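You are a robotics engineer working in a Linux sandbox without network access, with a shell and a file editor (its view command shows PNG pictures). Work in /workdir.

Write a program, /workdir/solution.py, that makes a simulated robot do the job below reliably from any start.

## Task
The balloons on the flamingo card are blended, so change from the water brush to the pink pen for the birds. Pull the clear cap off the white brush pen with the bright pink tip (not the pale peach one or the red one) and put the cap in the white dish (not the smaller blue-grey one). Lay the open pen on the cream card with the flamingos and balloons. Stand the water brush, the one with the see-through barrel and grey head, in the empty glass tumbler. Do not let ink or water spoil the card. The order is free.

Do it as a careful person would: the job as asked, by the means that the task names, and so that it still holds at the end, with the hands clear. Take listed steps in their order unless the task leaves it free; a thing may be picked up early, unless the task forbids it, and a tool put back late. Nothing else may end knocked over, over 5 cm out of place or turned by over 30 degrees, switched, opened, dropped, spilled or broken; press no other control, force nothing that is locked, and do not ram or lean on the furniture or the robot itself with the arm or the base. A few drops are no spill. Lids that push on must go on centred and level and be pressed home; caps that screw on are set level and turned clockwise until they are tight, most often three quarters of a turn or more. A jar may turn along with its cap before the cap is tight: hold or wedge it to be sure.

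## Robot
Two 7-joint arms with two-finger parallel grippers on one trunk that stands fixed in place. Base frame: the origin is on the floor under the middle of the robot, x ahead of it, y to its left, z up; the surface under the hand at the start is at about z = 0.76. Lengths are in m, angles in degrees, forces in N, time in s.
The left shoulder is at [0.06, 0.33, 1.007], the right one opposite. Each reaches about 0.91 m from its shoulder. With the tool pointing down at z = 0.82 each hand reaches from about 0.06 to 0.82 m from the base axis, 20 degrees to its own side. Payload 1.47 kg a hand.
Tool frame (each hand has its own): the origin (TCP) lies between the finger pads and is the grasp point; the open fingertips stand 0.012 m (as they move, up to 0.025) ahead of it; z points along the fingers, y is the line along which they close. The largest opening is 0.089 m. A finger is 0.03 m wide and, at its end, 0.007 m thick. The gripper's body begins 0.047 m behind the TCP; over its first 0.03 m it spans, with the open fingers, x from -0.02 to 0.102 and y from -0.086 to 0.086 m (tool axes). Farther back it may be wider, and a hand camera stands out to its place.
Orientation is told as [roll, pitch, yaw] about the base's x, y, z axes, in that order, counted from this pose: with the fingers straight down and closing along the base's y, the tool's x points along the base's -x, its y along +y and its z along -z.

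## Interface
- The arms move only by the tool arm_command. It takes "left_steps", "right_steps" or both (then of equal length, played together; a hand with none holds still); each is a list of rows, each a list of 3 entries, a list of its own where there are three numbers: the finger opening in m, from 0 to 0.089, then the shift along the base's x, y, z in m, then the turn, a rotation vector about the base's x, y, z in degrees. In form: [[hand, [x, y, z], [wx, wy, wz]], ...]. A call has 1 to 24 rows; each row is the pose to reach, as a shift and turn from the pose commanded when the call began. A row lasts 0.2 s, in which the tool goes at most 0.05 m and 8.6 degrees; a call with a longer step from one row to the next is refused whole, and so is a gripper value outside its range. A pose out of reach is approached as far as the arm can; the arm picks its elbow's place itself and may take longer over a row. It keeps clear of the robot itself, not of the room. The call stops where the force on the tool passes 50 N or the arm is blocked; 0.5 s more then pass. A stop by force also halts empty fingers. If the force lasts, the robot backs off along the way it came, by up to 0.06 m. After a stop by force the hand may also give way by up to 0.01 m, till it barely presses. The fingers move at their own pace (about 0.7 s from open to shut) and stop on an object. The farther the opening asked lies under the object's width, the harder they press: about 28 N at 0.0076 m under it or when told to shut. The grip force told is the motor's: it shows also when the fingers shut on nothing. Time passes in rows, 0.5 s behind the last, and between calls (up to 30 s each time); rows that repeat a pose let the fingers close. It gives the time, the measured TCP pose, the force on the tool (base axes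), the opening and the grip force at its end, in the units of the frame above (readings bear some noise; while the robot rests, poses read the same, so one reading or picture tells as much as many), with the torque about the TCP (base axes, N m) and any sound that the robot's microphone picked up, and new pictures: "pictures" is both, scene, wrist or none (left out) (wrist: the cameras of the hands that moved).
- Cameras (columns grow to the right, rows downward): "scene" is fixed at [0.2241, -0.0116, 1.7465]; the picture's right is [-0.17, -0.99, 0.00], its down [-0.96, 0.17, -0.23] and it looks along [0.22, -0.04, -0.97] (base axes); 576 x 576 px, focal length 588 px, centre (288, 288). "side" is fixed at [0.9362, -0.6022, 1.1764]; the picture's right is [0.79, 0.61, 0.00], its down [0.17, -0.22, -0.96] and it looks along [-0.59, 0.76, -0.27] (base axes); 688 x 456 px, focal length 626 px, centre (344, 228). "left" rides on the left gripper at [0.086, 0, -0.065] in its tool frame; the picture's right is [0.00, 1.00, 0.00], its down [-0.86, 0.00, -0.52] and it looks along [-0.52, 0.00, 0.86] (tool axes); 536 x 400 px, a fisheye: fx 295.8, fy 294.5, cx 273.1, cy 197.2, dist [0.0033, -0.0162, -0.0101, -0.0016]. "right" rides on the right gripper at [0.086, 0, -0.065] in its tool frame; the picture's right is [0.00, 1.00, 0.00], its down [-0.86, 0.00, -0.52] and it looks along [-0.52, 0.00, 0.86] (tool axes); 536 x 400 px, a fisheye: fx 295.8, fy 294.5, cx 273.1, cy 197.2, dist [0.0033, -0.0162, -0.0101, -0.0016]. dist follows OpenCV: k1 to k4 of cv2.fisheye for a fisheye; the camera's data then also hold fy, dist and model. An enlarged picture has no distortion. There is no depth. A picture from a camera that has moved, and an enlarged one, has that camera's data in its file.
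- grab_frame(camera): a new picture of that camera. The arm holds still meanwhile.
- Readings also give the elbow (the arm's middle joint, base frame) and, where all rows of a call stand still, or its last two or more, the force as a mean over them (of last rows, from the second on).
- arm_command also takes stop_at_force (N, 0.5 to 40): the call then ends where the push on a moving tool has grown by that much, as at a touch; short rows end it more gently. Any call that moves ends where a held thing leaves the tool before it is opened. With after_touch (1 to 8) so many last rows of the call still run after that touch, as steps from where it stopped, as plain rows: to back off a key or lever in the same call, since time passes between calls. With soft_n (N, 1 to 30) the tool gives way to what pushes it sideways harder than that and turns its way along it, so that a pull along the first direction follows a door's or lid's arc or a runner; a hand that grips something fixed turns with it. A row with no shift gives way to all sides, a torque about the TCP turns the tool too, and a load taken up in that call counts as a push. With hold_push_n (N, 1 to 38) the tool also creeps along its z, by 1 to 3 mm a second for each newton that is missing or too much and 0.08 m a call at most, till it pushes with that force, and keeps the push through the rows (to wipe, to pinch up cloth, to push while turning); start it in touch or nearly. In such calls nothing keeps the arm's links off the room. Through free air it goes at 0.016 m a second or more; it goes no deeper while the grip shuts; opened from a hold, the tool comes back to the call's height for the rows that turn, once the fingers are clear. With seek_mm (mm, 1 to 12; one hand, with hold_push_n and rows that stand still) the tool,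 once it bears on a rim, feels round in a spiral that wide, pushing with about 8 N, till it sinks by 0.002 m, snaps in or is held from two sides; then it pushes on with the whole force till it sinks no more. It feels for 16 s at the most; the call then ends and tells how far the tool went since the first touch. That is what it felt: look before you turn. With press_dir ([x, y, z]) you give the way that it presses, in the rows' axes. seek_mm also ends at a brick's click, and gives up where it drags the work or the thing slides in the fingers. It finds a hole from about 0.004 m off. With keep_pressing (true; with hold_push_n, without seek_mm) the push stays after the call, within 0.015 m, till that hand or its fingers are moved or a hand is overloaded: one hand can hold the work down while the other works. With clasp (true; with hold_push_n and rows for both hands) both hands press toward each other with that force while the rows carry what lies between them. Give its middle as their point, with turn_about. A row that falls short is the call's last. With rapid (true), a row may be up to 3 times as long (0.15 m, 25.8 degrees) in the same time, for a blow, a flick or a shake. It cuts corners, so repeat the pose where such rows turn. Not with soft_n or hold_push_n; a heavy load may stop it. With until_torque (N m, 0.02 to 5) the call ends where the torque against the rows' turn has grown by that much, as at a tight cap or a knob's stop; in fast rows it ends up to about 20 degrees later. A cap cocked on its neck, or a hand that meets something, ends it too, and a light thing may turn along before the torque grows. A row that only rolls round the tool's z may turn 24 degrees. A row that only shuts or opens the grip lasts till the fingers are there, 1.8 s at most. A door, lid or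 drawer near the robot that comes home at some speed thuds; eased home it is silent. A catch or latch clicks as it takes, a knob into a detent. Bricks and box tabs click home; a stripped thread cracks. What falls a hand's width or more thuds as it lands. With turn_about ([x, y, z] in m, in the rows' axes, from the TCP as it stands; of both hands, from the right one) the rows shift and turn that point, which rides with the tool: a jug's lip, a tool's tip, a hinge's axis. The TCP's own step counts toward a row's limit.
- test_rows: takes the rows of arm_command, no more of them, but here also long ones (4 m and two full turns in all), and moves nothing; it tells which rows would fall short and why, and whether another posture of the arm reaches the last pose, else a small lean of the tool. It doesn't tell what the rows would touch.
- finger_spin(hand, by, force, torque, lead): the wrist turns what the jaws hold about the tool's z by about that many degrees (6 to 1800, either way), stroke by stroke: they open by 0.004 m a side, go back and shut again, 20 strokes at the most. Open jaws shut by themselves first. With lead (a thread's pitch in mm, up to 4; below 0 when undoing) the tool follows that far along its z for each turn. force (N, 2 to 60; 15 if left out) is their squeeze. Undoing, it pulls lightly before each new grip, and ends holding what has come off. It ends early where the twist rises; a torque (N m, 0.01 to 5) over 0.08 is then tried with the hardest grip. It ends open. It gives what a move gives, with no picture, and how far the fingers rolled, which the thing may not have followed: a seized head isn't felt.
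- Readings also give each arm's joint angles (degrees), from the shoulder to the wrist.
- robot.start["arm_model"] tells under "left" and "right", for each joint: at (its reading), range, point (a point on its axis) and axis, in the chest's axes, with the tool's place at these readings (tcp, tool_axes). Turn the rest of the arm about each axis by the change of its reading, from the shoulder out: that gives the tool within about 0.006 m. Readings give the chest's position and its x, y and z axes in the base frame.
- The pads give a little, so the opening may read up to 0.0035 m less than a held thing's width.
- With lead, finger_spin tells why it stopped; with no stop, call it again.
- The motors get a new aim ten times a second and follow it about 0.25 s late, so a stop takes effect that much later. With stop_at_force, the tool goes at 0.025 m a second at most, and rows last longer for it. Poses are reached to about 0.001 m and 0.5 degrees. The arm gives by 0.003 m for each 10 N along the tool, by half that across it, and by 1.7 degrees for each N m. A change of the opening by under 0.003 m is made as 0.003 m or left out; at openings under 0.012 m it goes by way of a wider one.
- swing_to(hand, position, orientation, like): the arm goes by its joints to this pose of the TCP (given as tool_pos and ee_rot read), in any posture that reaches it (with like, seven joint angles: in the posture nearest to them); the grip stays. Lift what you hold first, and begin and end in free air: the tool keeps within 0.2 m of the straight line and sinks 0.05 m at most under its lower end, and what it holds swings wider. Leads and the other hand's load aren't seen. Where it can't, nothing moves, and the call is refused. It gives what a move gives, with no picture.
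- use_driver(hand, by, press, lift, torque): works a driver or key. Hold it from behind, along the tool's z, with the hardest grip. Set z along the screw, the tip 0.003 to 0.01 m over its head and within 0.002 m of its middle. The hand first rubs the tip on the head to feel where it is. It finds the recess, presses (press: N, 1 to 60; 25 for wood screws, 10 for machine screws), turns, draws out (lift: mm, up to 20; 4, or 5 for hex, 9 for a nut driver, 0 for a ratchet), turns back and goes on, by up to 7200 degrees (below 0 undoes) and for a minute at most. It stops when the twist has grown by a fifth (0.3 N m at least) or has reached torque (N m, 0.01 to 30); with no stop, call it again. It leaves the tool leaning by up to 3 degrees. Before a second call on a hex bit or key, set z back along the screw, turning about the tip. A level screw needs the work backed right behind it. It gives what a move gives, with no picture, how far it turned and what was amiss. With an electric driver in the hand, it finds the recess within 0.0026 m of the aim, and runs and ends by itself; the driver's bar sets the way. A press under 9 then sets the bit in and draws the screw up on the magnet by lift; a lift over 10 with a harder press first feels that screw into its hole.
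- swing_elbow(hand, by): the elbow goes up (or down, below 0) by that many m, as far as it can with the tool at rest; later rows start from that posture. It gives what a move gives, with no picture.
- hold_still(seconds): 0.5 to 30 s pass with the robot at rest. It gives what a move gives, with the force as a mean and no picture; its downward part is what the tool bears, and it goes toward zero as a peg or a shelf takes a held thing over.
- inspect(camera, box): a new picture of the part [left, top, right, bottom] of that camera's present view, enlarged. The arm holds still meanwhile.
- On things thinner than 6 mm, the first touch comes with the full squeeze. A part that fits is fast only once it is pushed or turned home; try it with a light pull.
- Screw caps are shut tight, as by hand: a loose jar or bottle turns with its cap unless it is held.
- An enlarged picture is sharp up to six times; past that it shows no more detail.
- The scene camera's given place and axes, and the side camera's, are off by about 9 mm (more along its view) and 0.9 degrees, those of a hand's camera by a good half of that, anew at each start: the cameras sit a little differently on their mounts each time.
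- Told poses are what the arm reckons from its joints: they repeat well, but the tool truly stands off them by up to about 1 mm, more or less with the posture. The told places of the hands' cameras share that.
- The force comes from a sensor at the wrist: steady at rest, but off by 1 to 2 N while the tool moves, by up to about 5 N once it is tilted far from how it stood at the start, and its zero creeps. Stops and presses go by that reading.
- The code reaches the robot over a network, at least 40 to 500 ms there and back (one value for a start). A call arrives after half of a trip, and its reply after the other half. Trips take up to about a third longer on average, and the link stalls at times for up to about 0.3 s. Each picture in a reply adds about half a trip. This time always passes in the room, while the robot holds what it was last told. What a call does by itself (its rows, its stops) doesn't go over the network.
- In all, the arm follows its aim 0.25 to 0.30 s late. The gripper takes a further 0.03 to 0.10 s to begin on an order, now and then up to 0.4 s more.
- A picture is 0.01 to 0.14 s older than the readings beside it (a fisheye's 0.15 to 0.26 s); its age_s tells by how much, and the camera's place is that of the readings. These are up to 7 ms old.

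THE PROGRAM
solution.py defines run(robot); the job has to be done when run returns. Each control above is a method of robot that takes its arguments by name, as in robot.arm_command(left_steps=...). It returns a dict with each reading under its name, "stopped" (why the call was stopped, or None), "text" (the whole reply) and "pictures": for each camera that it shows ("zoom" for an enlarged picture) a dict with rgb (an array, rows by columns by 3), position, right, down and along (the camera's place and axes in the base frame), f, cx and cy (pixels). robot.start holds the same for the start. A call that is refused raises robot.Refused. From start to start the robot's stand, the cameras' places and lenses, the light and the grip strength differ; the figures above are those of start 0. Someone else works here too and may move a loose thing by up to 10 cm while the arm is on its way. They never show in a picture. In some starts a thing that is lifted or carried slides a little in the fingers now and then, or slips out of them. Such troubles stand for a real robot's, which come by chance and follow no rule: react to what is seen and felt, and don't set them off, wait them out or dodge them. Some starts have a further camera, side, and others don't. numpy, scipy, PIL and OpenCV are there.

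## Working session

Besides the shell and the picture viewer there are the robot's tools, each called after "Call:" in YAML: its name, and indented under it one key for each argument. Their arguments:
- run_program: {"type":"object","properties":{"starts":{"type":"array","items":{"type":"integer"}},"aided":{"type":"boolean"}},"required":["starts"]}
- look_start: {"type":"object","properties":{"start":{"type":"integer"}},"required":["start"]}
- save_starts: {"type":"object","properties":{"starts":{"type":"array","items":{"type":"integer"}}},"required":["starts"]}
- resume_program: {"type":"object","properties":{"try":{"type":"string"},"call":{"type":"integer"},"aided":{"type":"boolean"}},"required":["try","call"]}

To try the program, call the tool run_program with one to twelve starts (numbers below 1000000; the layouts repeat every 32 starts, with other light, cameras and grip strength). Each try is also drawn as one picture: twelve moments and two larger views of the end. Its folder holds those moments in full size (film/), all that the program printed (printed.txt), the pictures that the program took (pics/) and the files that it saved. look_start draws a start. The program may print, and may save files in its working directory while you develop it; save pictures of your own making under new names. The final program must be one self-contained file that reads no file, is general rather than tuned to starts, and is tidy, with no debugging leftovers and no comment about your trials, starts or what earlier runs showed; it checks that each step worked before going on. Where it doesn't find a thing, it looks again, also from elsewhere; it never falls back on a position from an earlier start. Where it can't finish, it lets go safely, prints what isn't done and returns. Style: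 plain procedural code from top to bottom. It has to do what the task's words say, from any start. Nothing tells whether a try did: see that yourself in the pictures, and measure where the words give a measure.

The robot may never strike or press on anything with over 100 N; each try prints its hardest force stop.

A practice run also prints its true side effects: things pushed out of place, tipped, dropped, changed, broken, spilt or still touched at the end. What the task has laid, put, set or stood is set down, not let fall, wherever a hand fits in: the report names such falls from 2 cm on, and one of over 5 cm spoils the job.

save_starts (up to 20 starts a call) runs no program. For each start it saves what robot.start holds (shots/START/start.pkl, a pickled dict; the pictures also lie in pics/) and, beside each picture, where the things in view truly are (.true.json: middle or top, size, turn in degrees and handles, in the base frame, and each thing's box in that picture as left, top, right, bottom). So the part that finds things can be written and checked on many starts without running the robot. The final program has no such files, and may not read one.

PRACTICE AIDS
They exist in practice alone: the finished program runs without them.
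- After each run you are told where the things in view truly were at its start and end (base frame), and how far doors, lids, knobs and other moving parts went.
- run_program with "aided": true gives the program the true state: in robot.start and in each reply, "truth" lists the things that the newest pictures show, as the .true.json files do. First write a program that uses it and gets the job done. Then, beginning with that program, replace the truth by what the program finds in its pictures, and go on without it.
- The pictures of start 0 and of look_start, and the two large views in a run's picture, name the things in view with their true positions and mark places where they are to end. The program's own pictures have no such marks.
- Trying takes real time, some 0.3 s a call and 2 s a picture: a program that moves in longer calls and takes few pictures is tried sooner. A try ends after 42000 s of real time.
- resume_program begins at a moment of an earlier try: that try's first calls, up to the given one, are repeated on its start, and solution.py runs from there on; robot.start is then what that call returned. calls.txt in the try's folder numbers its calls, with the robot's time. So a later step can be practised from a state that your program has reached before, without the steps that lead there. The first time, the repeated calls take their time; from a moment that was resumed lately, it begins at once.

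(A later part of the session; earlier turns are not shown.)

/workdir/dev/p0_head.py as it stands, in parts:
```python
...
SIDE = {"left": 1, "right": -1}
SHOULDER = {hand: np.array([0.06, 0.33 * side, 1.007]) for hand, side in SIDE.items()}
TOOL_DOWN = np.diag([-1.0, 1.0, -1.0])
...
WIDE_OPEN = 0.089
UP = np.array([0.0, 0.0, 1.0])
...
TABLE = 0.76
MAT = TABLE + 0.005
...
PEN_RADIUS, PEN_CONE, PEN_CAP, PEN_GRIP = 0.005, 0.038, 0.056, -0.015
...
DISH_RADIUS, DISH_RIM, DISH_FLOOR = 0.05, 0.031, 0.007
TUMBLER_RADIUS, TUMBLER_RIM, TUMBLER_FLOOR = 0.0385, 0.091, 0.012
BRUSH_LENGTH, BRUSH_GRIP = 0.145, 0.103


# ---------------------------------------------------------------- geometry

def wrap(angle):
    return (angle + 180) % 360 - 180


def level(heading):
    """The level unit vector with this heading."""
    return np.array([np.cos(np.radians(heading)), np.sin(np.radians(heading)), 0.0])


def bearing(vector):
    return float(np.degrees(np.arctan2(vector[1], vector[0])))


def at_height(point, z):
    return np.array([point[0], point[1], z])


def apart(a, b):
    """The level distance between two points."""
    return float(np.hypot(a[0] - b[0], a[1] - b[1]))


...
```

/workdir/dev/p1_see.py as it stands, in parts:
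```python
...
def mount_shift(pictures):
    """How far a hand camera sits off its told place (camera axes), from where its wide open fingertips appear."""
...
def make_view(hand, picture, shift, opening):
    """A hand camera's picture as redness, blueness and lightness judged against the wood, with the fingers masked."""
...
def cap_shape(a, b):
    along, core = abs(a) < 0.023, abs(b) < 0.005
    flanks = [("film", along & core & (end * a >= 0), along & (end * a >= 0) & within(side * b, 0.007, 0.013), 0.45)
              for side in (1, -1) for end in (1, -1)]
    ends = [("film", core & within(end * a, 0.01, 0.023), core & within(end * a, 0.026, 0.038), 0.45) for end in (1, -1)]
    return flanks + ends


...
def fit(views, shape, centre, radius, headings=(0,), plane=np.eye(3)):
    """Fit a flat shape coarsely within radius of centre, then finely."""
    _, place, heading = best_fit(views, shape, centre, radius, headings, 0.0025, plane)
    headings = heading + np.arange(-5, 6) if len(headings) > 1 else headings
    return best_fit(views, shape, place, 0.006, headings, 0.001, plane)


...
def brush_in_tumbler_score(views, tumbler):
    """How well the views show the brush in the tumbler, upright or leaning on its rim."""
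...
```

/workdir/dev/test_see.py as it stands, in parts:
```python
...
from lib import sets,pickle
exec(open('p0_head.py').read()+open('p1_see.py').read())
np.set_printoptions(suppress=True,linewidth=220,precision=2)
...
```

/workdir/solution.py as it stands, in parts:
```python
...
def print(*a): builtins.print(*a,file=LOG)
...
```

```bash
cd /workdir
cd dev && python3 - <<'E'
s=open('p1_see.py').read()
s=s.replace("0.007, 0.013), 0.45)","0.007, 0.013), 0.55)").replace("0.026, 0.038), 0.45) for end in (1, -1)]\n    return flanks + ends","0.026, 0.038), 0.55) for end in (1, -1)]\n    return flanks + ends + [(\"dark\", None, np.hypot(a, b) < 0.02, 0.5)]")
open('p1_see.py','w').write(s)
E
cat > p2_move.py <<'E'
# ---------------------------------------------------------------- moving the hands
# A hand's attitude is (heading, tilt, roll): the heading of its camera's side, how far the fingers point
# that way instead of down, and the turn about that heading.

def tool_axes(attitude):
    heading, tilt, roll = attitude
    return Rotation.from_euler("ZXY", [heading, roll, -tilt], degrees=True).as_matrix() @ np.diag([1.0, -1.0, -1.0])


def place_of(bot, hand):
    return np.array(bot["now"][hand + "_tool_pos"])


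def attitude_of(bot, hand):
    turn = Rotation.from_euler("xyz", bot["now"][hand + "_ee_rot"], degrees=True).as_matrix()
    heading, roll, pitch = Rotation.from_matrix(turn @ np.diag([-1.0, -1.0, 1.0])).as_euler("ZXY", degrees=True)
    return np.array([heading, -pitch, roll])


def outward(hand, place):
    """The heading from the hand's shoulder to a place."""
    return bearing(place - SHOULDER[hand])


def facing_out(hand, place, heading):
    """Of a heading and its opposite, the one that points away from the shoulder."""
    return heading if abs(wrap(heading - outward(hand, place))) <= 90 else heading + 180


def finger_drop(tilt):
    """How far the lowest corner of nearly shut fingers lies under the TCP."""
    return 0.025 * np.cos(np.radians(tilt)) + 0.017 * abs(np.sin(np.radians(tilt)))


def take_reply(bot, reply):
    """Keep the readings, follow the things in the hands and notice when one is gone."""
    bot["now"] = reply
    for hand, thing in bot["load"].items():
        if thing:
            bot["places"][thing] = (place_of(bot, hand), attitude_of(bot, hand)[0])
            if reply[hand + "_opening"] < 0.004:
                bot["load"][hand] = None


def move(bot, hand, place, attitude=None, pace=0.03, touch=None):
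    """Go straight to a pose, turning the way the wrist can. With touch (N), stop at a contact and return True."""
    start, begin = place_of(bot, hand), attitude_of(bot, hand)
    end = begin.copy() if attitude is None else np.array(attitude, float)
    wound = outward(hand, start) + SIDE[hand] * bot["now"][hand + "_joint angles"][6]
    begin[0] = wound + wrap(begin[0] - wound)
    about = begin[0] if abs(wrap(end[0] - begin[0])) < 15 else outward(hand, place)
    end[0] = about + wrap(end[0] - about)
    count = int(max(np.linalg.norm(place - start) / pace, np.abs(end - begin).sum() / 8)) + 1
    poses = [(start + share * (place - start), tool_axes(begin + share * (end - begin)))
             for share in np.minimum(np.arange(count + 2) / count, 1)]
    load = bot["load"][hand]
    for first in range(0, count + 1, 24):
        origin, axes = poses[first]
        rows = [[bot["grip"][hand], (to - origin).tolist(), Rotation.from_matrix(turn @ axes.T).as_rotvec(True).tolist()]
                for to, turn in poses[first + 1:first + 25]]
        options = {"stop_at_force": touch} if touch else {}
        take_reply(bot, bot["robot"].arm_command(**{hand + "_steps": rows}, **options))
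        if bot["load"][hand] != load:
            raise RuntimeError(f"the {load} slipped out of the {hand} hand")
        if bot["now"]["stopped"]:
            if touch:
                return True
            raise RuntimeError(f"the {hand} arm was stopped")
    off = Rotation.from_matrix(tool_axes(attitude_of(bot, hand)) @ tool_axes(end).T).magnitude()
    if np.linalg.norm(place_of(bot, hand) - place) > 0.008 or off > 0.08:
        raise RuntimeError(f"the {hand} hand fell short of a pose")
    return False


def lift(bot, hand, z):
    if place_of(bot, hand)[2] < z - 0.003:
        move(bot, hand, at_height(place_of(bot, hand), z), pace=0.02)


def swing(bot, hand, place, attitude):
    """Go to a pose high over the table, arriving with the elbow up."""
    lift(bot, hand, CLEAR_HEIGHT)
    out = outward(hand, place)
    posture = [-SIDE[hand] * out, 15, 0, 100, 0, 70, float(SIDE[hand] * wrap(attitude[0] - out))]
    orientation = Rotation.from_matrix(tool_axes(attitude) @ TOOL_DOWN).as_euler("xyz", degrees=True)
    try:
        take_reply(bot, bot["robot"].swing_to(hand=hand, position=place.tolist(), orientation=orientation.tolist(),
                                              like=posture))
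    except bot["robot"].Refused:
        move(bot, hand, place, attitude)
    if bot["now"]["stopped"]:
        raise RuntimeError(f"the {hand} arm was stopped")


def stand_aside(bot, hand):
    """Take a hand up and out to its own side."""
    rest = np.array([0.45, 0.55 * SIDE[hand], 1.05])
    if np.linalg.norm(place_of(bot, hand) - rest) > 0.02:
        turn = wrap(attitude_of(bot, hand)[0] - outward(hand, place_of(bot, hand)))
        swing(bot, hand, rest, (outward(hand, rest) + np.clip(turn, -140, 140), 0, 0))


def set_grip(bot, hand, opening):
    if abs(bot["grip"][hand] - opening) > 1e-6:
        bot["grip"][hand], bot["load"][hand] = opening, None
        take_reply(bot, bot["robot"].arm_command(**{hand + "_steps": [[opening, [0, 0, 0], [0, 0, 0]]] * 3}))


def grasp(bot, hand, thing):
    """Shut the fingers and check by their opening that the thing is between them."""
    before = bot["grip"][hand]
    set_grip(bot, hand, 0.0)
    if abs(bot["now"][hand + "_opening"] - WIDTH[thing]) > 0.0035:
        set_grip(bot, hand, before)
        raise RuntimeError(f"the fingers did not close on the {thing}")
    bot["load"][hand] = thing


# ---------------------------------------------------------------- looking

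def take_picture(bot, hand):
    """Pictures lag behind the readings, so the arm rests first."""
    take_reply(bot, bot["robot"].hold_still(seconds=0.5))
    return bot["robot"].grab_frame(camera=hand)["pictures"][hand]


def look(bot, hand):
    picture = take_picture(bot, hand)
    return [make_view(hand, picture, bot["shift"][hand], bot["now"][hand + "_opening"])]


def survey(bot):
    """View the table from above with each empty hand; every second survey is made from other places."""
    bot["surveys"] += 1
    views = []
    for hand in (hand for hand in SIDE if not bot["load"][hand]):
        lift(bot, hand, CLEAR_HEIGHT)
        set_grip(bot, hand, WIDE_OPEN)
        pictures = []
        for x, y, z, tilt in VIEWPOINTS[bot["surveys"] % 2]:
            swing(bot, hand, np.array([x, y * SIDE[hand], z]), (-SIDE[hand] * (150 + 100 * (0.33 - y)), tilt, 0))
            pictures.append(take_picture(bot, hand))
        if hand not in bot["shift"]:
            bot["shift"][hand] = mount_shift(pictures)
        views += [make_view(hand, picture, bot["shift"][hand], WIDE_OPEN) for picture in pictures]
    return views


def spot(bot, views, thing, near=WORK_MIDDLE, radius=WORK_RADIUS):
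    """Find a thing in the views and keep its place and heading; False if they do not show it."""
    finder, enough = FINDERS[thing]
    score, place, heading = finder(views, near, radius) if views else (0, None, None)
    if score >= enough:
        bot["places"][thing] = (place, heading)
    return score >= enough


def locate(bot, thing):
    """The thing's place and heading as last seen; it is searched for if it has been lost."""
    if thing not in bot["places"] and not any(spot(bot, survey(bot), thing) for _ in range(2)):
        raise RuntimeError(f"the {thing} was not found")
    return bot["places"][thing]


def home_in(bot, hand, thing, pose_over, radius=0.13):
    """Bring the hand to pose_over(place, heading) of a thing and look, until the thing is where it was expected."""
    for _ in range(4):
        place, heading = bot["places"][thing]
        move(bot, hand, *pose_over(place, heading), pace=0.02)
        if not spot(bot, look(bot, hand), thing, place, radius):
            del bot["places"][thing]
            raise RuntimeError(f"the {thing} is no longer where it was seen")
        if apart(place, bot["places"][thing][0]) < 0.012:
            return bot["places"][thing]
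    raise RuntimeError(f"the {thing} does not stay in one place")


E
cat > p3_job.py <<'E'
# ---------------------------------------------------------------- the job

def pick_up_lying(bot, hand, thing, along, attitude_for, seen_as=None):
    """Pinch a thing that lies on the table, at this distance from its middle along its heading."""
    def pose_over(place, heading):
        return at_height(place + along * level(heading), TABLE + 0.12), attitude_for(place, heading)

    over, attitude = pose_over(*locate(bot, seen_as or thing))
    swing(bot, hand, at_height(over, CLEAR_HEIGHT), attitude)
    set_grip(bot, hand, 0.045)
    over, attitude = pose_over(*home_in(bot, hand, seen_as or thing, pose_over))
    set_grip(bot, hand, WIDTH[thing] + 0.016)
    bottom = TABLE + finger_drop(attitude[1])
    move(bot, hand, at_height(over, bottom + 0.04), attitude, pace=0.02)
    move(bot, hand, at_height(over, bottom - 0.008), attitude, pace=0.003, touch=3)
    if place_of(bot, hand)[2] > bottom + 0.011:
        raise RuntimeError(f"something keeps the fingers from the {thing}")
    move(bot, hand, place_of(bot, hand) + 0.001 * UP, attitude)
    grasp(bot, hand, thing)
    move(bot, hand, at_height(over, CARRY_HEIGHT), attitude, pace=0.01)


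def brush_attitude(place):
    """The right hand's attitude for holding the upright brush by its head, with the camera seeing the barrel."""
    return outward("right", place) + 145, -20, 0


def pick_up_standing_brush(bot):
    def pose_over(place, _):
        return at_height(place, MAT + BRUSH_LENGTH + 0.05), brush_attitude(place)

    set_grip(bot, "right", 0.05)
    foot, _ = home_in(bot, "right", "standing brush", pose_over, radius=0.03)
    attitude = brush_attitude(foot)
    grip = foot + BRUSH_GRIP * UP - tool_axes(attitude) @ BRUSH_IN_HAND
    move(bot, "right", grip + 0.075 * UP, attitude, pace=0.02)
    move(bot, "right", grip, attitude, pace=0.02)
    grasp(bot, "right", "brush")
    move(bot, "right", grip + (TUMBLER_RIM + 0.016) * UP, attitude, pace=0.02)


def raise_fallen_brush(bot):
    """Take the lying brush by its head and tip the hand till the brush hangs upright."""
    stand_aside(bot, "left")
    pick_up_lying(bot, "right", "brush", BRUSH_GRIP - BRUSH_LENGTH / 2, lambda _, heading: (heading, 0, 0), "lying brush")
    lift(bot, "right", CLEAR_HEIGHT)
    tumbler, _ = bot["places"]["tumbler"]
    heading = outward("right", tumbler) + 60
    move(bot, "right", place_of(bot, "right"), (heading, 0, 0))
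    move(bot, "right", place_of(bot, "right"), (heading, 85, 0))


def stand_brush_in_tumbler(bot):
    fallen = False
    if bot["load"]["right"] != "brush":
        for _ in range(2):
            views = survey(bot)
            for thing in ("tumbler", "dish", "card", "pen"):
                spot(bot, views, thing)
            if "brush" in bot["places"] and brush_is_in_tumbler(bot):
                return
            locate(bot, "tumbler")
            if spot(bot, views, "standing brush"):
                pick_up_standing_brush(bot)
                break
            if spot(bot, views, "lying brush"):
                raise_fallen_brush(bot)
                break
        else:
            raise RuntimeError("the water brush was not found")
    attitude = attitude_of(bot, "right")
    floor = TABLE + TUMBLER_FLOOR + BRUSH_GRIP - (tool_axes(attitude) @ BRUSH_IN_HAND)[2]

    def pose_over(place, _):
        return at_height(place - tool_axes(attitude) @ BRUSH_IN_HAND, floor + TUMBLER_RIM + 0.009), attitude

    tumbler = locate(bot, "tumbler")
    if attitude[1] < 45:
        tumbler = home_in(bot, "right", "tumbler", pose_over)
    over, _ = pose_over(*tumbler)
    move(bot, "right", over, attitude, pace=0.02)
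    touched = move(bot, "right", at_height(over, floor + 0.015), attitude, pace=0.005, touch=4)
    if not touched:
        move(bot, "right", at_height(over, floor - 0.012), attitude, pace=0.002, touch=3)
    if place_of(bot, "right")[2] > floor + 0.04:
        move(bot, "right", over, attitude, pace=0.01)
        del bot["places"]["tumbler"]
        raise RuntimeError("the water brush did not go into the tumbler")
    set_grip(bot, "right", 0.03)
    move(bot, "right", over, attitude, pace=0.02)
    if not brush_is_in_tumbler(bot):
        raise RuntimeError("the water brush is not seen in the tumbler")


def brush_is_in_tumbler(bot):
    """Look into the tumbler, from a second side if need be."""
    tumbler, _ = locate(bot, "tumbler")
    for turn in (0, -60):
        over, attitude = at_height(tumbler, CLEAR_HEIGHT), np.add(brush_attitude(tumbler), (turn, 0, 0))
        swing(bot, "right", over, attitude)
        views = look(bot, "right")
        if spot(bot, views, "tumbler", tumbler, 0.13) and brush_in_tumbler_score(views, bot["places"]["tumbler"][0]) > 0.58:
            return True
    return False


def pull_apart(bot, axis, distance):
    """Move the hands apart along axis and return how hard the right one is then held back."""
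    shares = np.minimum(np.arange(1, 9) / 6, 1)
    rows = {hand + "_steps": [[0.0, (-side * share * distance / 2 * axis).tolist(), [0, 0, 0]] for share in shares]
            for hand, side in SIDE.items()}
    take_reply(bot, bot["robot"].arm_command(**rows))
    return -np.dot(bot["now"]["right_contact_force"], axis)


def pull_cap_off(bot):
    """Over the bare table between tumbler and dish, the left hand holds the barrel and the right one pulls the cap."""
    tumbler, dish = locate(bot, "tumbler")[0], locate(bot, "dish")[0]
    if bot["load"]["left"] != "pen":
        locate(bot, "pen")
    swing(bot, "right", at_height(tumbler + [0, -0.06, 0], 1.04), (PULL_HEADING + 180, 0, 0))
    set_grip(bot, "right", 0.035)
    if bot["load"]["left"] != "pen":
        pick_up_lying(bot, "left", "pen", PEN_GRIP, lambda _, heading: (heading, PEN_TILT, 0))

    # The hands lean away from each other, both about the pen's axis and along it.
    axis = level(PULL_HEADING)
    left, right = (PULL_HEADING, PEN_TILT, 30), (PULL_HEADING + 180, CAP_TILT, 30)
    left_in, right_in = (tool_axes((heading, 0, roll))[:, 2] for heading, _, roll in (left, right))
    hold = at_height(tumbler + 0.62 * (dish - tumbler) - [0.02, 0, 0], CARRY_HEIGHT)
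    move(bot, "left", hold, left, pace=0.02)
    middle = hold + 0.02 * left_in - PEN_GRIP * axis
    grip = middle + PEN_CAP * axis - tool_axes(right) @ CAP_IN_HAND
    move(bot, "right", grip - 0.2 * right_in + 0.06 * axis, (right[0], 10, 30))
    move(bot, "right", grip - 0.12 * right_in + 0.05 * axis, right)
    move(bot, "right", grip - 0.04 * right_in, right)

    plane = np.array([axis, left_in])
    score, seen, turn = fit(look(bot, "right"), pen_tip_shape, middle, 0.035, range(-18, 19, 6), plane)
    if score < 0.75 or bot["load"]["left"] != "pen":
        raise RuntimeError("the pen's pink tip is not seen in the left hand")
    shift = seen + PEN_CONE * (level(turn)[:2] @ plane - axis) - middle
    move(bot, "right", grip + shift - 0.03 * right_in, right)
    move(bot, "right", grip + shift, right, pace=0.01)
    grasp(bot, "right", "cap")

    # Fingertips alone would slide on the barrel, so the left hand takes it deeper before the pull.
    set_grip(bot, "left", 0.024)
    move(bot, "left", middle + shift + PEN_GRIP * axis - PEN_DEPTH * left_in, left, pace=0.005)
    grasp(bot, "left", "pen")

    slack = -np.dot(bot["now"]["right_contact_force"], axis)
    for distance in (0.03, 0.008, 0.008):
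        if pull_apart(bot, axis, distance) - slack < 4:
            break
    else:
        set_grip(bot, "right", 0.035)
        raise RuntimeError("the cap held and the fingers slid")
    if not all(bot["load"].values()) and not bot["now"].get("heard"):
        raise RuntimeError("the fingers slid off before the cap came loose")
    pull_apart(bot, axis, 0.04)


def lay_pen_on_card(bot):
    if bot["load"]["left"] == "pen":
        if apart(place_of(bot, "left"), place_of(bot, "right")) < 0.2:
            move(bot, "left", at_height(place_of(bot, "left") + [0.08, -0.015, 0], CARRY_HEIGHT),
                 (PULL_HEADING + 10, PEN_TILT, 0), pace=0.02)
    elif bot["load"]["right"]:
        raise RuntimeError("the pen is not in the hand")
    else:
        bot["places"].pop("pen", None)
        locate(bot, "pen")
        locate(bot, "card")
        stand_aside(bot, "right")
        pick_up_lying(bot, "left", "pen", 0, lambda place, heading: (facing_out("left", place, heading), PEN_TILT, 0))

    def pose_over(place, heading, ahead=-PEN_GRIP):
        heading = facing_out("left", place, heading)
        return at_height(place - ahead * level(heading), CARRY_HEIGHT), (heading, PEN_TILT, 0)

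    card, _ = locate(bot, "card")
    here = place_of(bot, "left")
    move(bot, "left", here, (outward("left", card), PEN_TILT, 0))
    card, heading = home_in(bot, "left", "card", pose_over)
    over, attitude = pose_over(card, heading)
    move(bot, "left", over, attitude)

    # The fingers stop just short of the card: a touch would drag it.
    move(bot, "left", at_height(over, MAT + finger_drop(PEN_TILT) + 0.0025), attitude, pace=0.004, touch=2.5)
    set_grip(bot, "left", 0.017)
    move(bot, "left", at_height(over, TABLE + 0.11), attitude, pace=0.01)
    if not spot(bot, look(bot, "left"), "pen", card, 0.035):
        raise RuntimeError("the pen is not seen on the card")


def reach_tilt(hand, place):
    """The outward tilt that a hand needs to reach down at a place."""
    return float(np.interp(apart(place, SHOULDER[hand]), [0.66, 0.76, 0.84], [0, 20, 38]))


def cap_is_in_dish(bot, hand):
    dish, _ = bot["places"]["dish"]
    views = look(bot, hand)
    return fit(views, cap_on_white_shape, at_height(dish, TABLE + DISH_FLOOR + 0.005), 0.025, range(0, 180, 10))[0] > 0.92


def put_cap_in_dish(bot):
    hand = "right" if bot["load"]["right"] == "cap" else "left"
    if bot["load"][hand] is None:
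        lost, _ = bot["places"].get("cap", (WORK_MIDDLE, 0))
        stand_aside(bot, "right")
        if not any(spot(bot, survey(bot), "cap", lost, radius) for radius in (0.2, WORK_RADIUS)):
            dish, _ = locate(bot, "dish")
            swing(bot, hand, at_height(dish, CLEAR_HEIGHT), (outward(hand, dish) - 120, CAP_TILT, 0))
            move(bot, hand, at_height(dish, TABLE + 0.13))
            if cap_is_in_dish(bot, hand):
                return
            raise RuntimeError("the cap was not found")
        stand_aside(bot, "right")
        pick_up_lying(bot, hand, "cap", 0, lambda place, heading: (facing_out(hand, place, heading), 0, 0))
    elif bot["load"][hand] != "cap":
        raise RuntimeError("no hand is free for the cap")
    dish, _ = locate(bot, "dish")
    stand_aside(bot, "left" if hand == "right" else "right")
    attitude = (outward(hand, dish), CAP_TILT if hand == "right" else 0, 0)
    floor = TABLE + DISH_FLOOR + finger_drop(attitude[1])

    def pose_over(place, _):
        return at_height(place, floor + 0.038), attitude

    here = place_of(bot, hand)
    move(bot, hand, at_height(here + 0.25 * (dish - here), floor + 0.038), attitude, pace=0.02)
    over, _ = pose_over(*home_in(bot, hand, "dish", pose_over))
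    move(bot, hand, over, attitude)
    move(bot, hand, at_height(over, floor - 0.006), attitude, pace=0.003, touch=3)
    if place_of(bot, hand)[2] > floor + 0.016:
        move(bot, hand, over, attitude, pace=0.01)
        del bot["places"]["dish"]
        raise RuntimeError("the fingers did not reach the bottom of the dish")
    set_grip(bot, hand, 0.02)
    move(bot, hand, at_height(over, TABLE + 0.12), attitude, pace=0.015)
    move(bot, hand, at_height(over, TABLE + 0.12), (attitude[0], CAP_TILT, 0))
    if not cap_is_in_dish(bot, hand):
        raise RuntimeError("the cap is not seen in the dish")


def back_off(bot):
    """After a step went wrong, take the empty hands up out of the way."""
    for hand in ("right", "left"):
        if not bot["load"][hand] and place_of(bot, hand)[2] < CLEAR_HEIGHT - 0.01:
            heading, tilt, roll = attitude_of(bot, hand)
            if abs(roll) > 10:
                move(bot, hand, place_of(bot, hand) - 0.1 * tool_axes((heading, tilt, roll))[:, 2], pace=0.02)
            lift(bot, hand, CLEAR_HEIGHT)


def let_go(bot, hand):
    """Set down whatever the hand still holds, and take it out of the way."""
    if bot["load"][hand]:
        heading, tilt, _ = attitude_of(bot, hand)
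        move(bot, hand, place_of(bot, hand), (heading, tilt if abs(tilt) < 45 else 0, 0))
        move(bot, hand, at_height(place_of(bot, hand), TABLE + 0.02), pace=0.005, touch=3)
        set_grip(bot, hand, 0.03)
    stand_aside(bot, hand)


def attempt(bot, step, *arguments):
    """Run a step; return None if it worked, else what went wrong."""
    try:
        return step(bot, *arguments)
    except (RuntimeError, bot["robot"].Refused) as trouble:
        return str(trouble)


def run(robot):
    bot = {"robot": robot, "now": robot.start, "grip": dict.fromkeys(SIDE, WIDE_OPEN), "load": dict.fromkeys(SIDE),
           "shift": {}, "places": {}, "surveys": 0}
    undone = dict.fromkeys((stand_brush_in_tumbler, pull_cap_off, lay_pen_on_card, put_cap_in_dish), "the cap is still on")
    for step in [stand_brush_in_tumbler] * 4 + [pull_cap_off] * 4 + [lay_pen_on_card, put_cap_in_dish] * 4:
        ready = step in (stand_brush_in_tumbler, pull_cap_off) or pull_cap_off not in undone
        if step in undone and ready:
            undone[step] = attempt(bot, step)
            if undone[step] is None:
                del undone[step]
            else:
                attempt(bot, back_off)
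    for hand in ("right", "left"):
        attempt(bot, let_go, hand)
    for step, reason in undone.items():
        print(f"Not done: {step.__name__.replace('_', ' ')} ({reason}).")
E
python3 - <<'E'
s=open('p0_head.py').read()
s=s.replace('''BRUSH_LENGTH, BRUSH_GRIP = 0.145, 0.103
''','''BRUSH_LENGTH, BRUSH_GRIP = 0.145, 0.103
WIDTH = {"pen": 0.01, "cap": 0.012, "brush": 0.0145}

# How they are handled.
WORK_MIDDLE, WORK_RADIUS = np.array([0.55, 0.0, TABLE]), 0.45
VIEWPOINTS = ([(0.62, 0.27, 1.04, 0), (0.50, 0.13, 1.02, 2), (0.42, 0.26, 1.04, 16)],
              [(0.58, 0.17, 1.08, 0), (0.46, 0.19, 1.08, 4), (0.40, 0.21, 1.06, 22)])
CLEAR_HEIGHT, CARRY_HEIGHT = TABLE + 0.24, TABLE + 0.058
PULL_HEADING, PEN_TILT, CAP_TILT, PEN_DEPTH = -155, 20, 25, 0.0115
CAP_IN_HAND, BRUSH_IN_HAND = np.array([-0.002, 0.0, 0.008]), np.array([0.0, 0.0, 0.012])
''')
open('p0_head.py','w').write(s)
s=open('p1_see.py').read()
s+='''FINDERS = {"pen": (find_pen, 0.85), "cap": (find_cap, 0.8), "card": (find_card, 0.64), "dish": (find_dish, 0.48),
           "tumbler": (find_tumbler, 0.76), "standing brush": (find_standing_brush, 0.72),
           "lying brush": (find_lying_brush, 0.75)}


'''
open('p1_see.py','w').write(s)
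E
cat > trace.py <<'E'


# ---- DEV TRACE
import pickle as _pk, time as _tm
np.set_printoptions(suppress=True, precision=3, linewidth=200)
_L=open('log.txt','w',buffering=1); _B={}; _V=[]; _T=[]
def _log(*a): print(_B['b']['now']['t'] if _B else '',*a,file=_L)
def _wrap(name,after):
    f=globals()[name]
    def g(*a,**k):
        if a and isinstance(a[0],dict) and 'robot' in a[0]: _B['b']=a[0]
        try: r=f(*a,**k)
        except Exception as e: _log('!!',name,e,(_B['b']['now']['stopped'] or '')[:90]); raise
        after(r,*a,**k); return r
    g.__name__=name; globals()[name]=g
def _mv(r,b,h,p,att=None,**k): _log(' ',h,place_of(b,h),attitude_of(b,h).round(0),'T' if r else '','e',round(np.linalg.norm(place_of(b,h)-p)*1000,1),np.round(b['now'][h+'_joint angles']).astype(int),b['now'][h+'_opening'],b['now'].get('heard') or '')
_wrap('move',_mv); _wrap('swing',_mv)
_wrap('grasp',lambda r,b,h,t:_log('grasp',t,b['now'][h+'_opening'],b['now'][h+'_finger_force'],b['now'][h+'_contact_force']))
_wrap('pull_apart',lambda r,b,a,d:_log('pull',d,round(r,1),b['now'].get('heard'),b['now']['stopped'],b['load']))
_wrap('mount_shift',lambda r,p:_log('shift',r*1000))
_wrap('fit',lambda r,v,s,*a,**k:_log('fit',s.__name__,len(v),round(r[0],2),r[1],r[2]))
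_wrap('brush_in_tumbler_score',lambda r,*a:_log('fit in_tumbler 1',round(r,2)))
def _at(r,b,s,*a):
    _log('==',s.__name__,r)
    if r: _T.append(r)
_wrap('attempt',_at)
_fs=find_standing_brush
def _fs2(v,*a): r=_fs(v,*a); _log('fit standing',len(v),round(r[0],2),r[1]); return r
FINDERS['standing brush']=(_fs2,FINDERS['standing brush'][1])
_wrap('make_view',lambda r,*a:_V.append((_B['b']['now']['t'],*a)))
_run=run
def run(robot):
    try: _run(robot)
    finally:
        _pk.dump(_V,open('views.pkl','wb'))
        if _T: print(_T)
E
cat > build.sh <<'E'
#!/bin/sh
# build.sh [extra dev files]: no args = clean final program
cd /workdir/dev && cat p0_head.py p1_see.py p2_move.py p3_job.py "$@" > ../solution.py && python3 -m py_compile ../solution.py
E
chmod +x build.sh && ./build.sh trace.py && wc -l ../solution.py
```

```text
844 ../solution.py
```

Call:
run_program:
  starts: [0,5]

```text
start 0: the program ran to its end; ended at 178 s after 91 calls; force stops 0; side effects: none; picture: runs/017_start0/film.png
truly, at the start (base frame, m): foxglove brush pen middle [0.384, 0.094, 0.765], turned -90.0 degrees; flamingo card middle [0.719, 0.052, 0.765], its own corners [[0.657, 0.085, 0.765], [0.668, 0.003, 0.765], [0.78, 0.019, 0.765], [0.769, 0.1, 0.765]], 100% lying open; water brush middle [0.615, -0.055, 0.813], turned -90.0 degrees; tumbler middle [0.475, -0.14, 0.806], turned -90.0 degrees; pen cap middle [0.33, 0.105, 0.766], turned -90.0 degrees; brush head middle [0.615, -0.055, 0.881], turned -90.0 degrees; bead dish middle [0.475, 0.26, 0.776], turned -90.0 degrees; pen cap middle [0.636, 0.196, 0.771], turned -105.0 degrees; pen cap middle [0.646, 0.15, 0.771], turned -103.0 degrees
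truly, at the end (base frame, m): foxglove brush pen middle [0.718, 0.053, 0.77], turned -171.0 degrees; flamingo card middle [0.719, 0.052, 0.765], its own corners [[0.657, 0.085, 0.765], [0.668, 0.004, 0.765], [0.781, 0.019, 0.765], [0.769, 0.1, 0.765]], 100% lying open; water brush middle [0.474, -0.14, 0.82], turned -90.0 degrees; tumbler middle [0.475, -0.14, 0.806], turned -90.0 degrees; gift box lid middle [0.635, 0.48, 0.788], turned -94.0 degrees; gift box middle [0.635, 0.48, 0.776], turned -94.0 degrees; sponge middle [0.63, -0.375, 0.776]; pen cap middle [0.475, 0.268, 0.772], turned 144.0 degrees; bead dish middle [0.475, 0.26, 0.776], turned -90.0 degrees; blue card middle [0.635, 0.335, 0.76], its own corners [[0.576, 0.372, 0.76], [0.581, 0.29, 0.76], [0.694, 0.298, 0.76], [0.689, 0.38, 0.76]], 100% lying open; embossing folder middle [0.771, -0.65, 0.813], turned to -0.0 degrees (shut 0.0, open 104.0); rubber stamp middle [0.755, 0.56, 0.772], turned -86.0 degrees; rubber stamp middle [0.755, 0.485, 0.772], turned -91.0 degrees; press bed middle [0.775, -0.65, 0.807], slid to 0.0 (shut 0.0, open 0.235); measuring jug middle [0.77, 0.73, 0.832], turned 10.0 degrees; rubber stamp middle [0.755, 0.41, 0.772], turned -96.0 degrees
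truly, parts that move: embossing folder turns from 0 (shut) to 104 (open) degrees: -0 at the start, -0 to -0 on the way, -0 at the end; press bed slides from 0 (shut) to 235 (open) mm: 0 at the start, 0 to 0 on the way, 0 at the end

start 5: the program ran to its end; ended at 206 s after 91 calls; force stops 0; side effects: none; picture: runs/017_start5/film.png
truly, at the start (base frame, m): foxglove brush pen middle [0.384, 0.094, 0.765], turned -90.0 degrees; flamingo card middle [0.719, 0.052, 0.765], its own corners [[0.657, 0.085, 0.765], [0.668, 0.004, 0.765], [0.78, 0.019, 0.765], [0.769, 0.1, 0.765]], 100% lying open; water brush middle [0.615, -0.055, 0.813], turned -90.0 degrees; tumbler middle [0.475, -0.14, 0.806], turned -90.0 degrees; pen cap middle [0.33, 0.105, 0.766], turned -90.0 degrees; bead dish middle [0.475, 0.26, 0.776], turned -90.0 degrees; brush head middle [0.615, -0.055, 0.881], turned -90.0 degrees; blank white card middle [0.617, -0.216, 0.765], its own corners [[0.575, -0.272, 0.765], [0.657, -0.273, 0.765], [0.659, -0.16, 0.765], [0.577, -0.159, 0.765]], 100% lying open; pen cap middle [0.636, 0.196, 0.771], turned -105.0 degrees; pen cap middle [0.646, 0.15, 0.771], turned -103.0 degrees
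truly, at the end (base frame, m): foxglove brush pen middle [0.719, 0.052, 0.77], turned 170.0 degrees; flamingo card middle [0.719, 0.052, 0.765], its own corners [[0.657, 0.085, 0.765], [0.668, 0.004, 0.765], [0.781, 0.019, 0.765], [0.769, 0.1, 0.765]], 100% lying open; water brush middle [0.472, -0.141, 0.82], turned -89.0 degrees; tumbler middle [0.475, -0.14, 0.806], turned -90.0 degrees; gift box lid middle [0.635, 0.48, 0.788], turned -94.0 degrees; gift box middle [0.635, 0.48, 0.776], turned -94.0 degrees; sponge middle [0.63, -0.375, 0.776]; pen cap middle [0.482, 0.263, 0.772], turned -51.0 degrees; bead dish middle [0.475, 0.26, 0.776], turned -90.0 degrees; blue card middle [0.635, 0.335, 0.76], its own corners [[0.576, 0.372, 0.76], [0.581, 0.29, 0.76], [0.694, 0.298, 0.76], [0.689, 0.38, 0.76]], 100% lying open; embossing folder middle [0.771, -0.65, 0.813], turned to -0.0 degrees (shut 0.0, open 104.0); press bed middle [0.775, -0.65, 0.807], slid to 0.0 (shut 0.0, open 0.235); rubber stamp middle [0.755, 0.41, 0.772], turned -96.0 degrees; brush head middle [0.472, -0.141, 0.888], turned -89.0 degrees
truly, parts that move: embossing folder turns from 0 (shut) to 104 (open) degrees: -0 at the start, -0 to -0 on the way, -0 at the end; press bed slides from 0 (shut) to 235 (open) mm: 0 at the start, 0 to 0 on the way, 0 at the end
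```

```bash
cd /workdir && ls && ls runs | tail -20 && wc -l dev/p*.py solution.py && cat dev/build.sh
```

```text
__pycache__
dev
pics
runs
shots
solution.py
start0
view
015_start29
015_start3
015_start30
015_start31
015_start6
015_start7
016_start1
016_start32
016_start33
016_start34
016_start35
016_start36
016_start37
016_start38
016_start39
016_start40
016_start41
016_start6
017_start0
017_start5
   67 dev/p0_head.py
  273 dev/p1_see.py
  177 dev/p2_move.py
  291 dev/p3_job.py
  107 dev/probe_pull.py
  168 dev/probe_views.py
  844 solution.py
 1927 total
#!/bin/sh
# build.sh [extra dev files]: no args = clean final program
cd /workdir/dev && cat p0_head.py p1_see.py p2_move.py p3_job.py "$@" > ../solution.py && python3 -m py_compile ../solution.py
```

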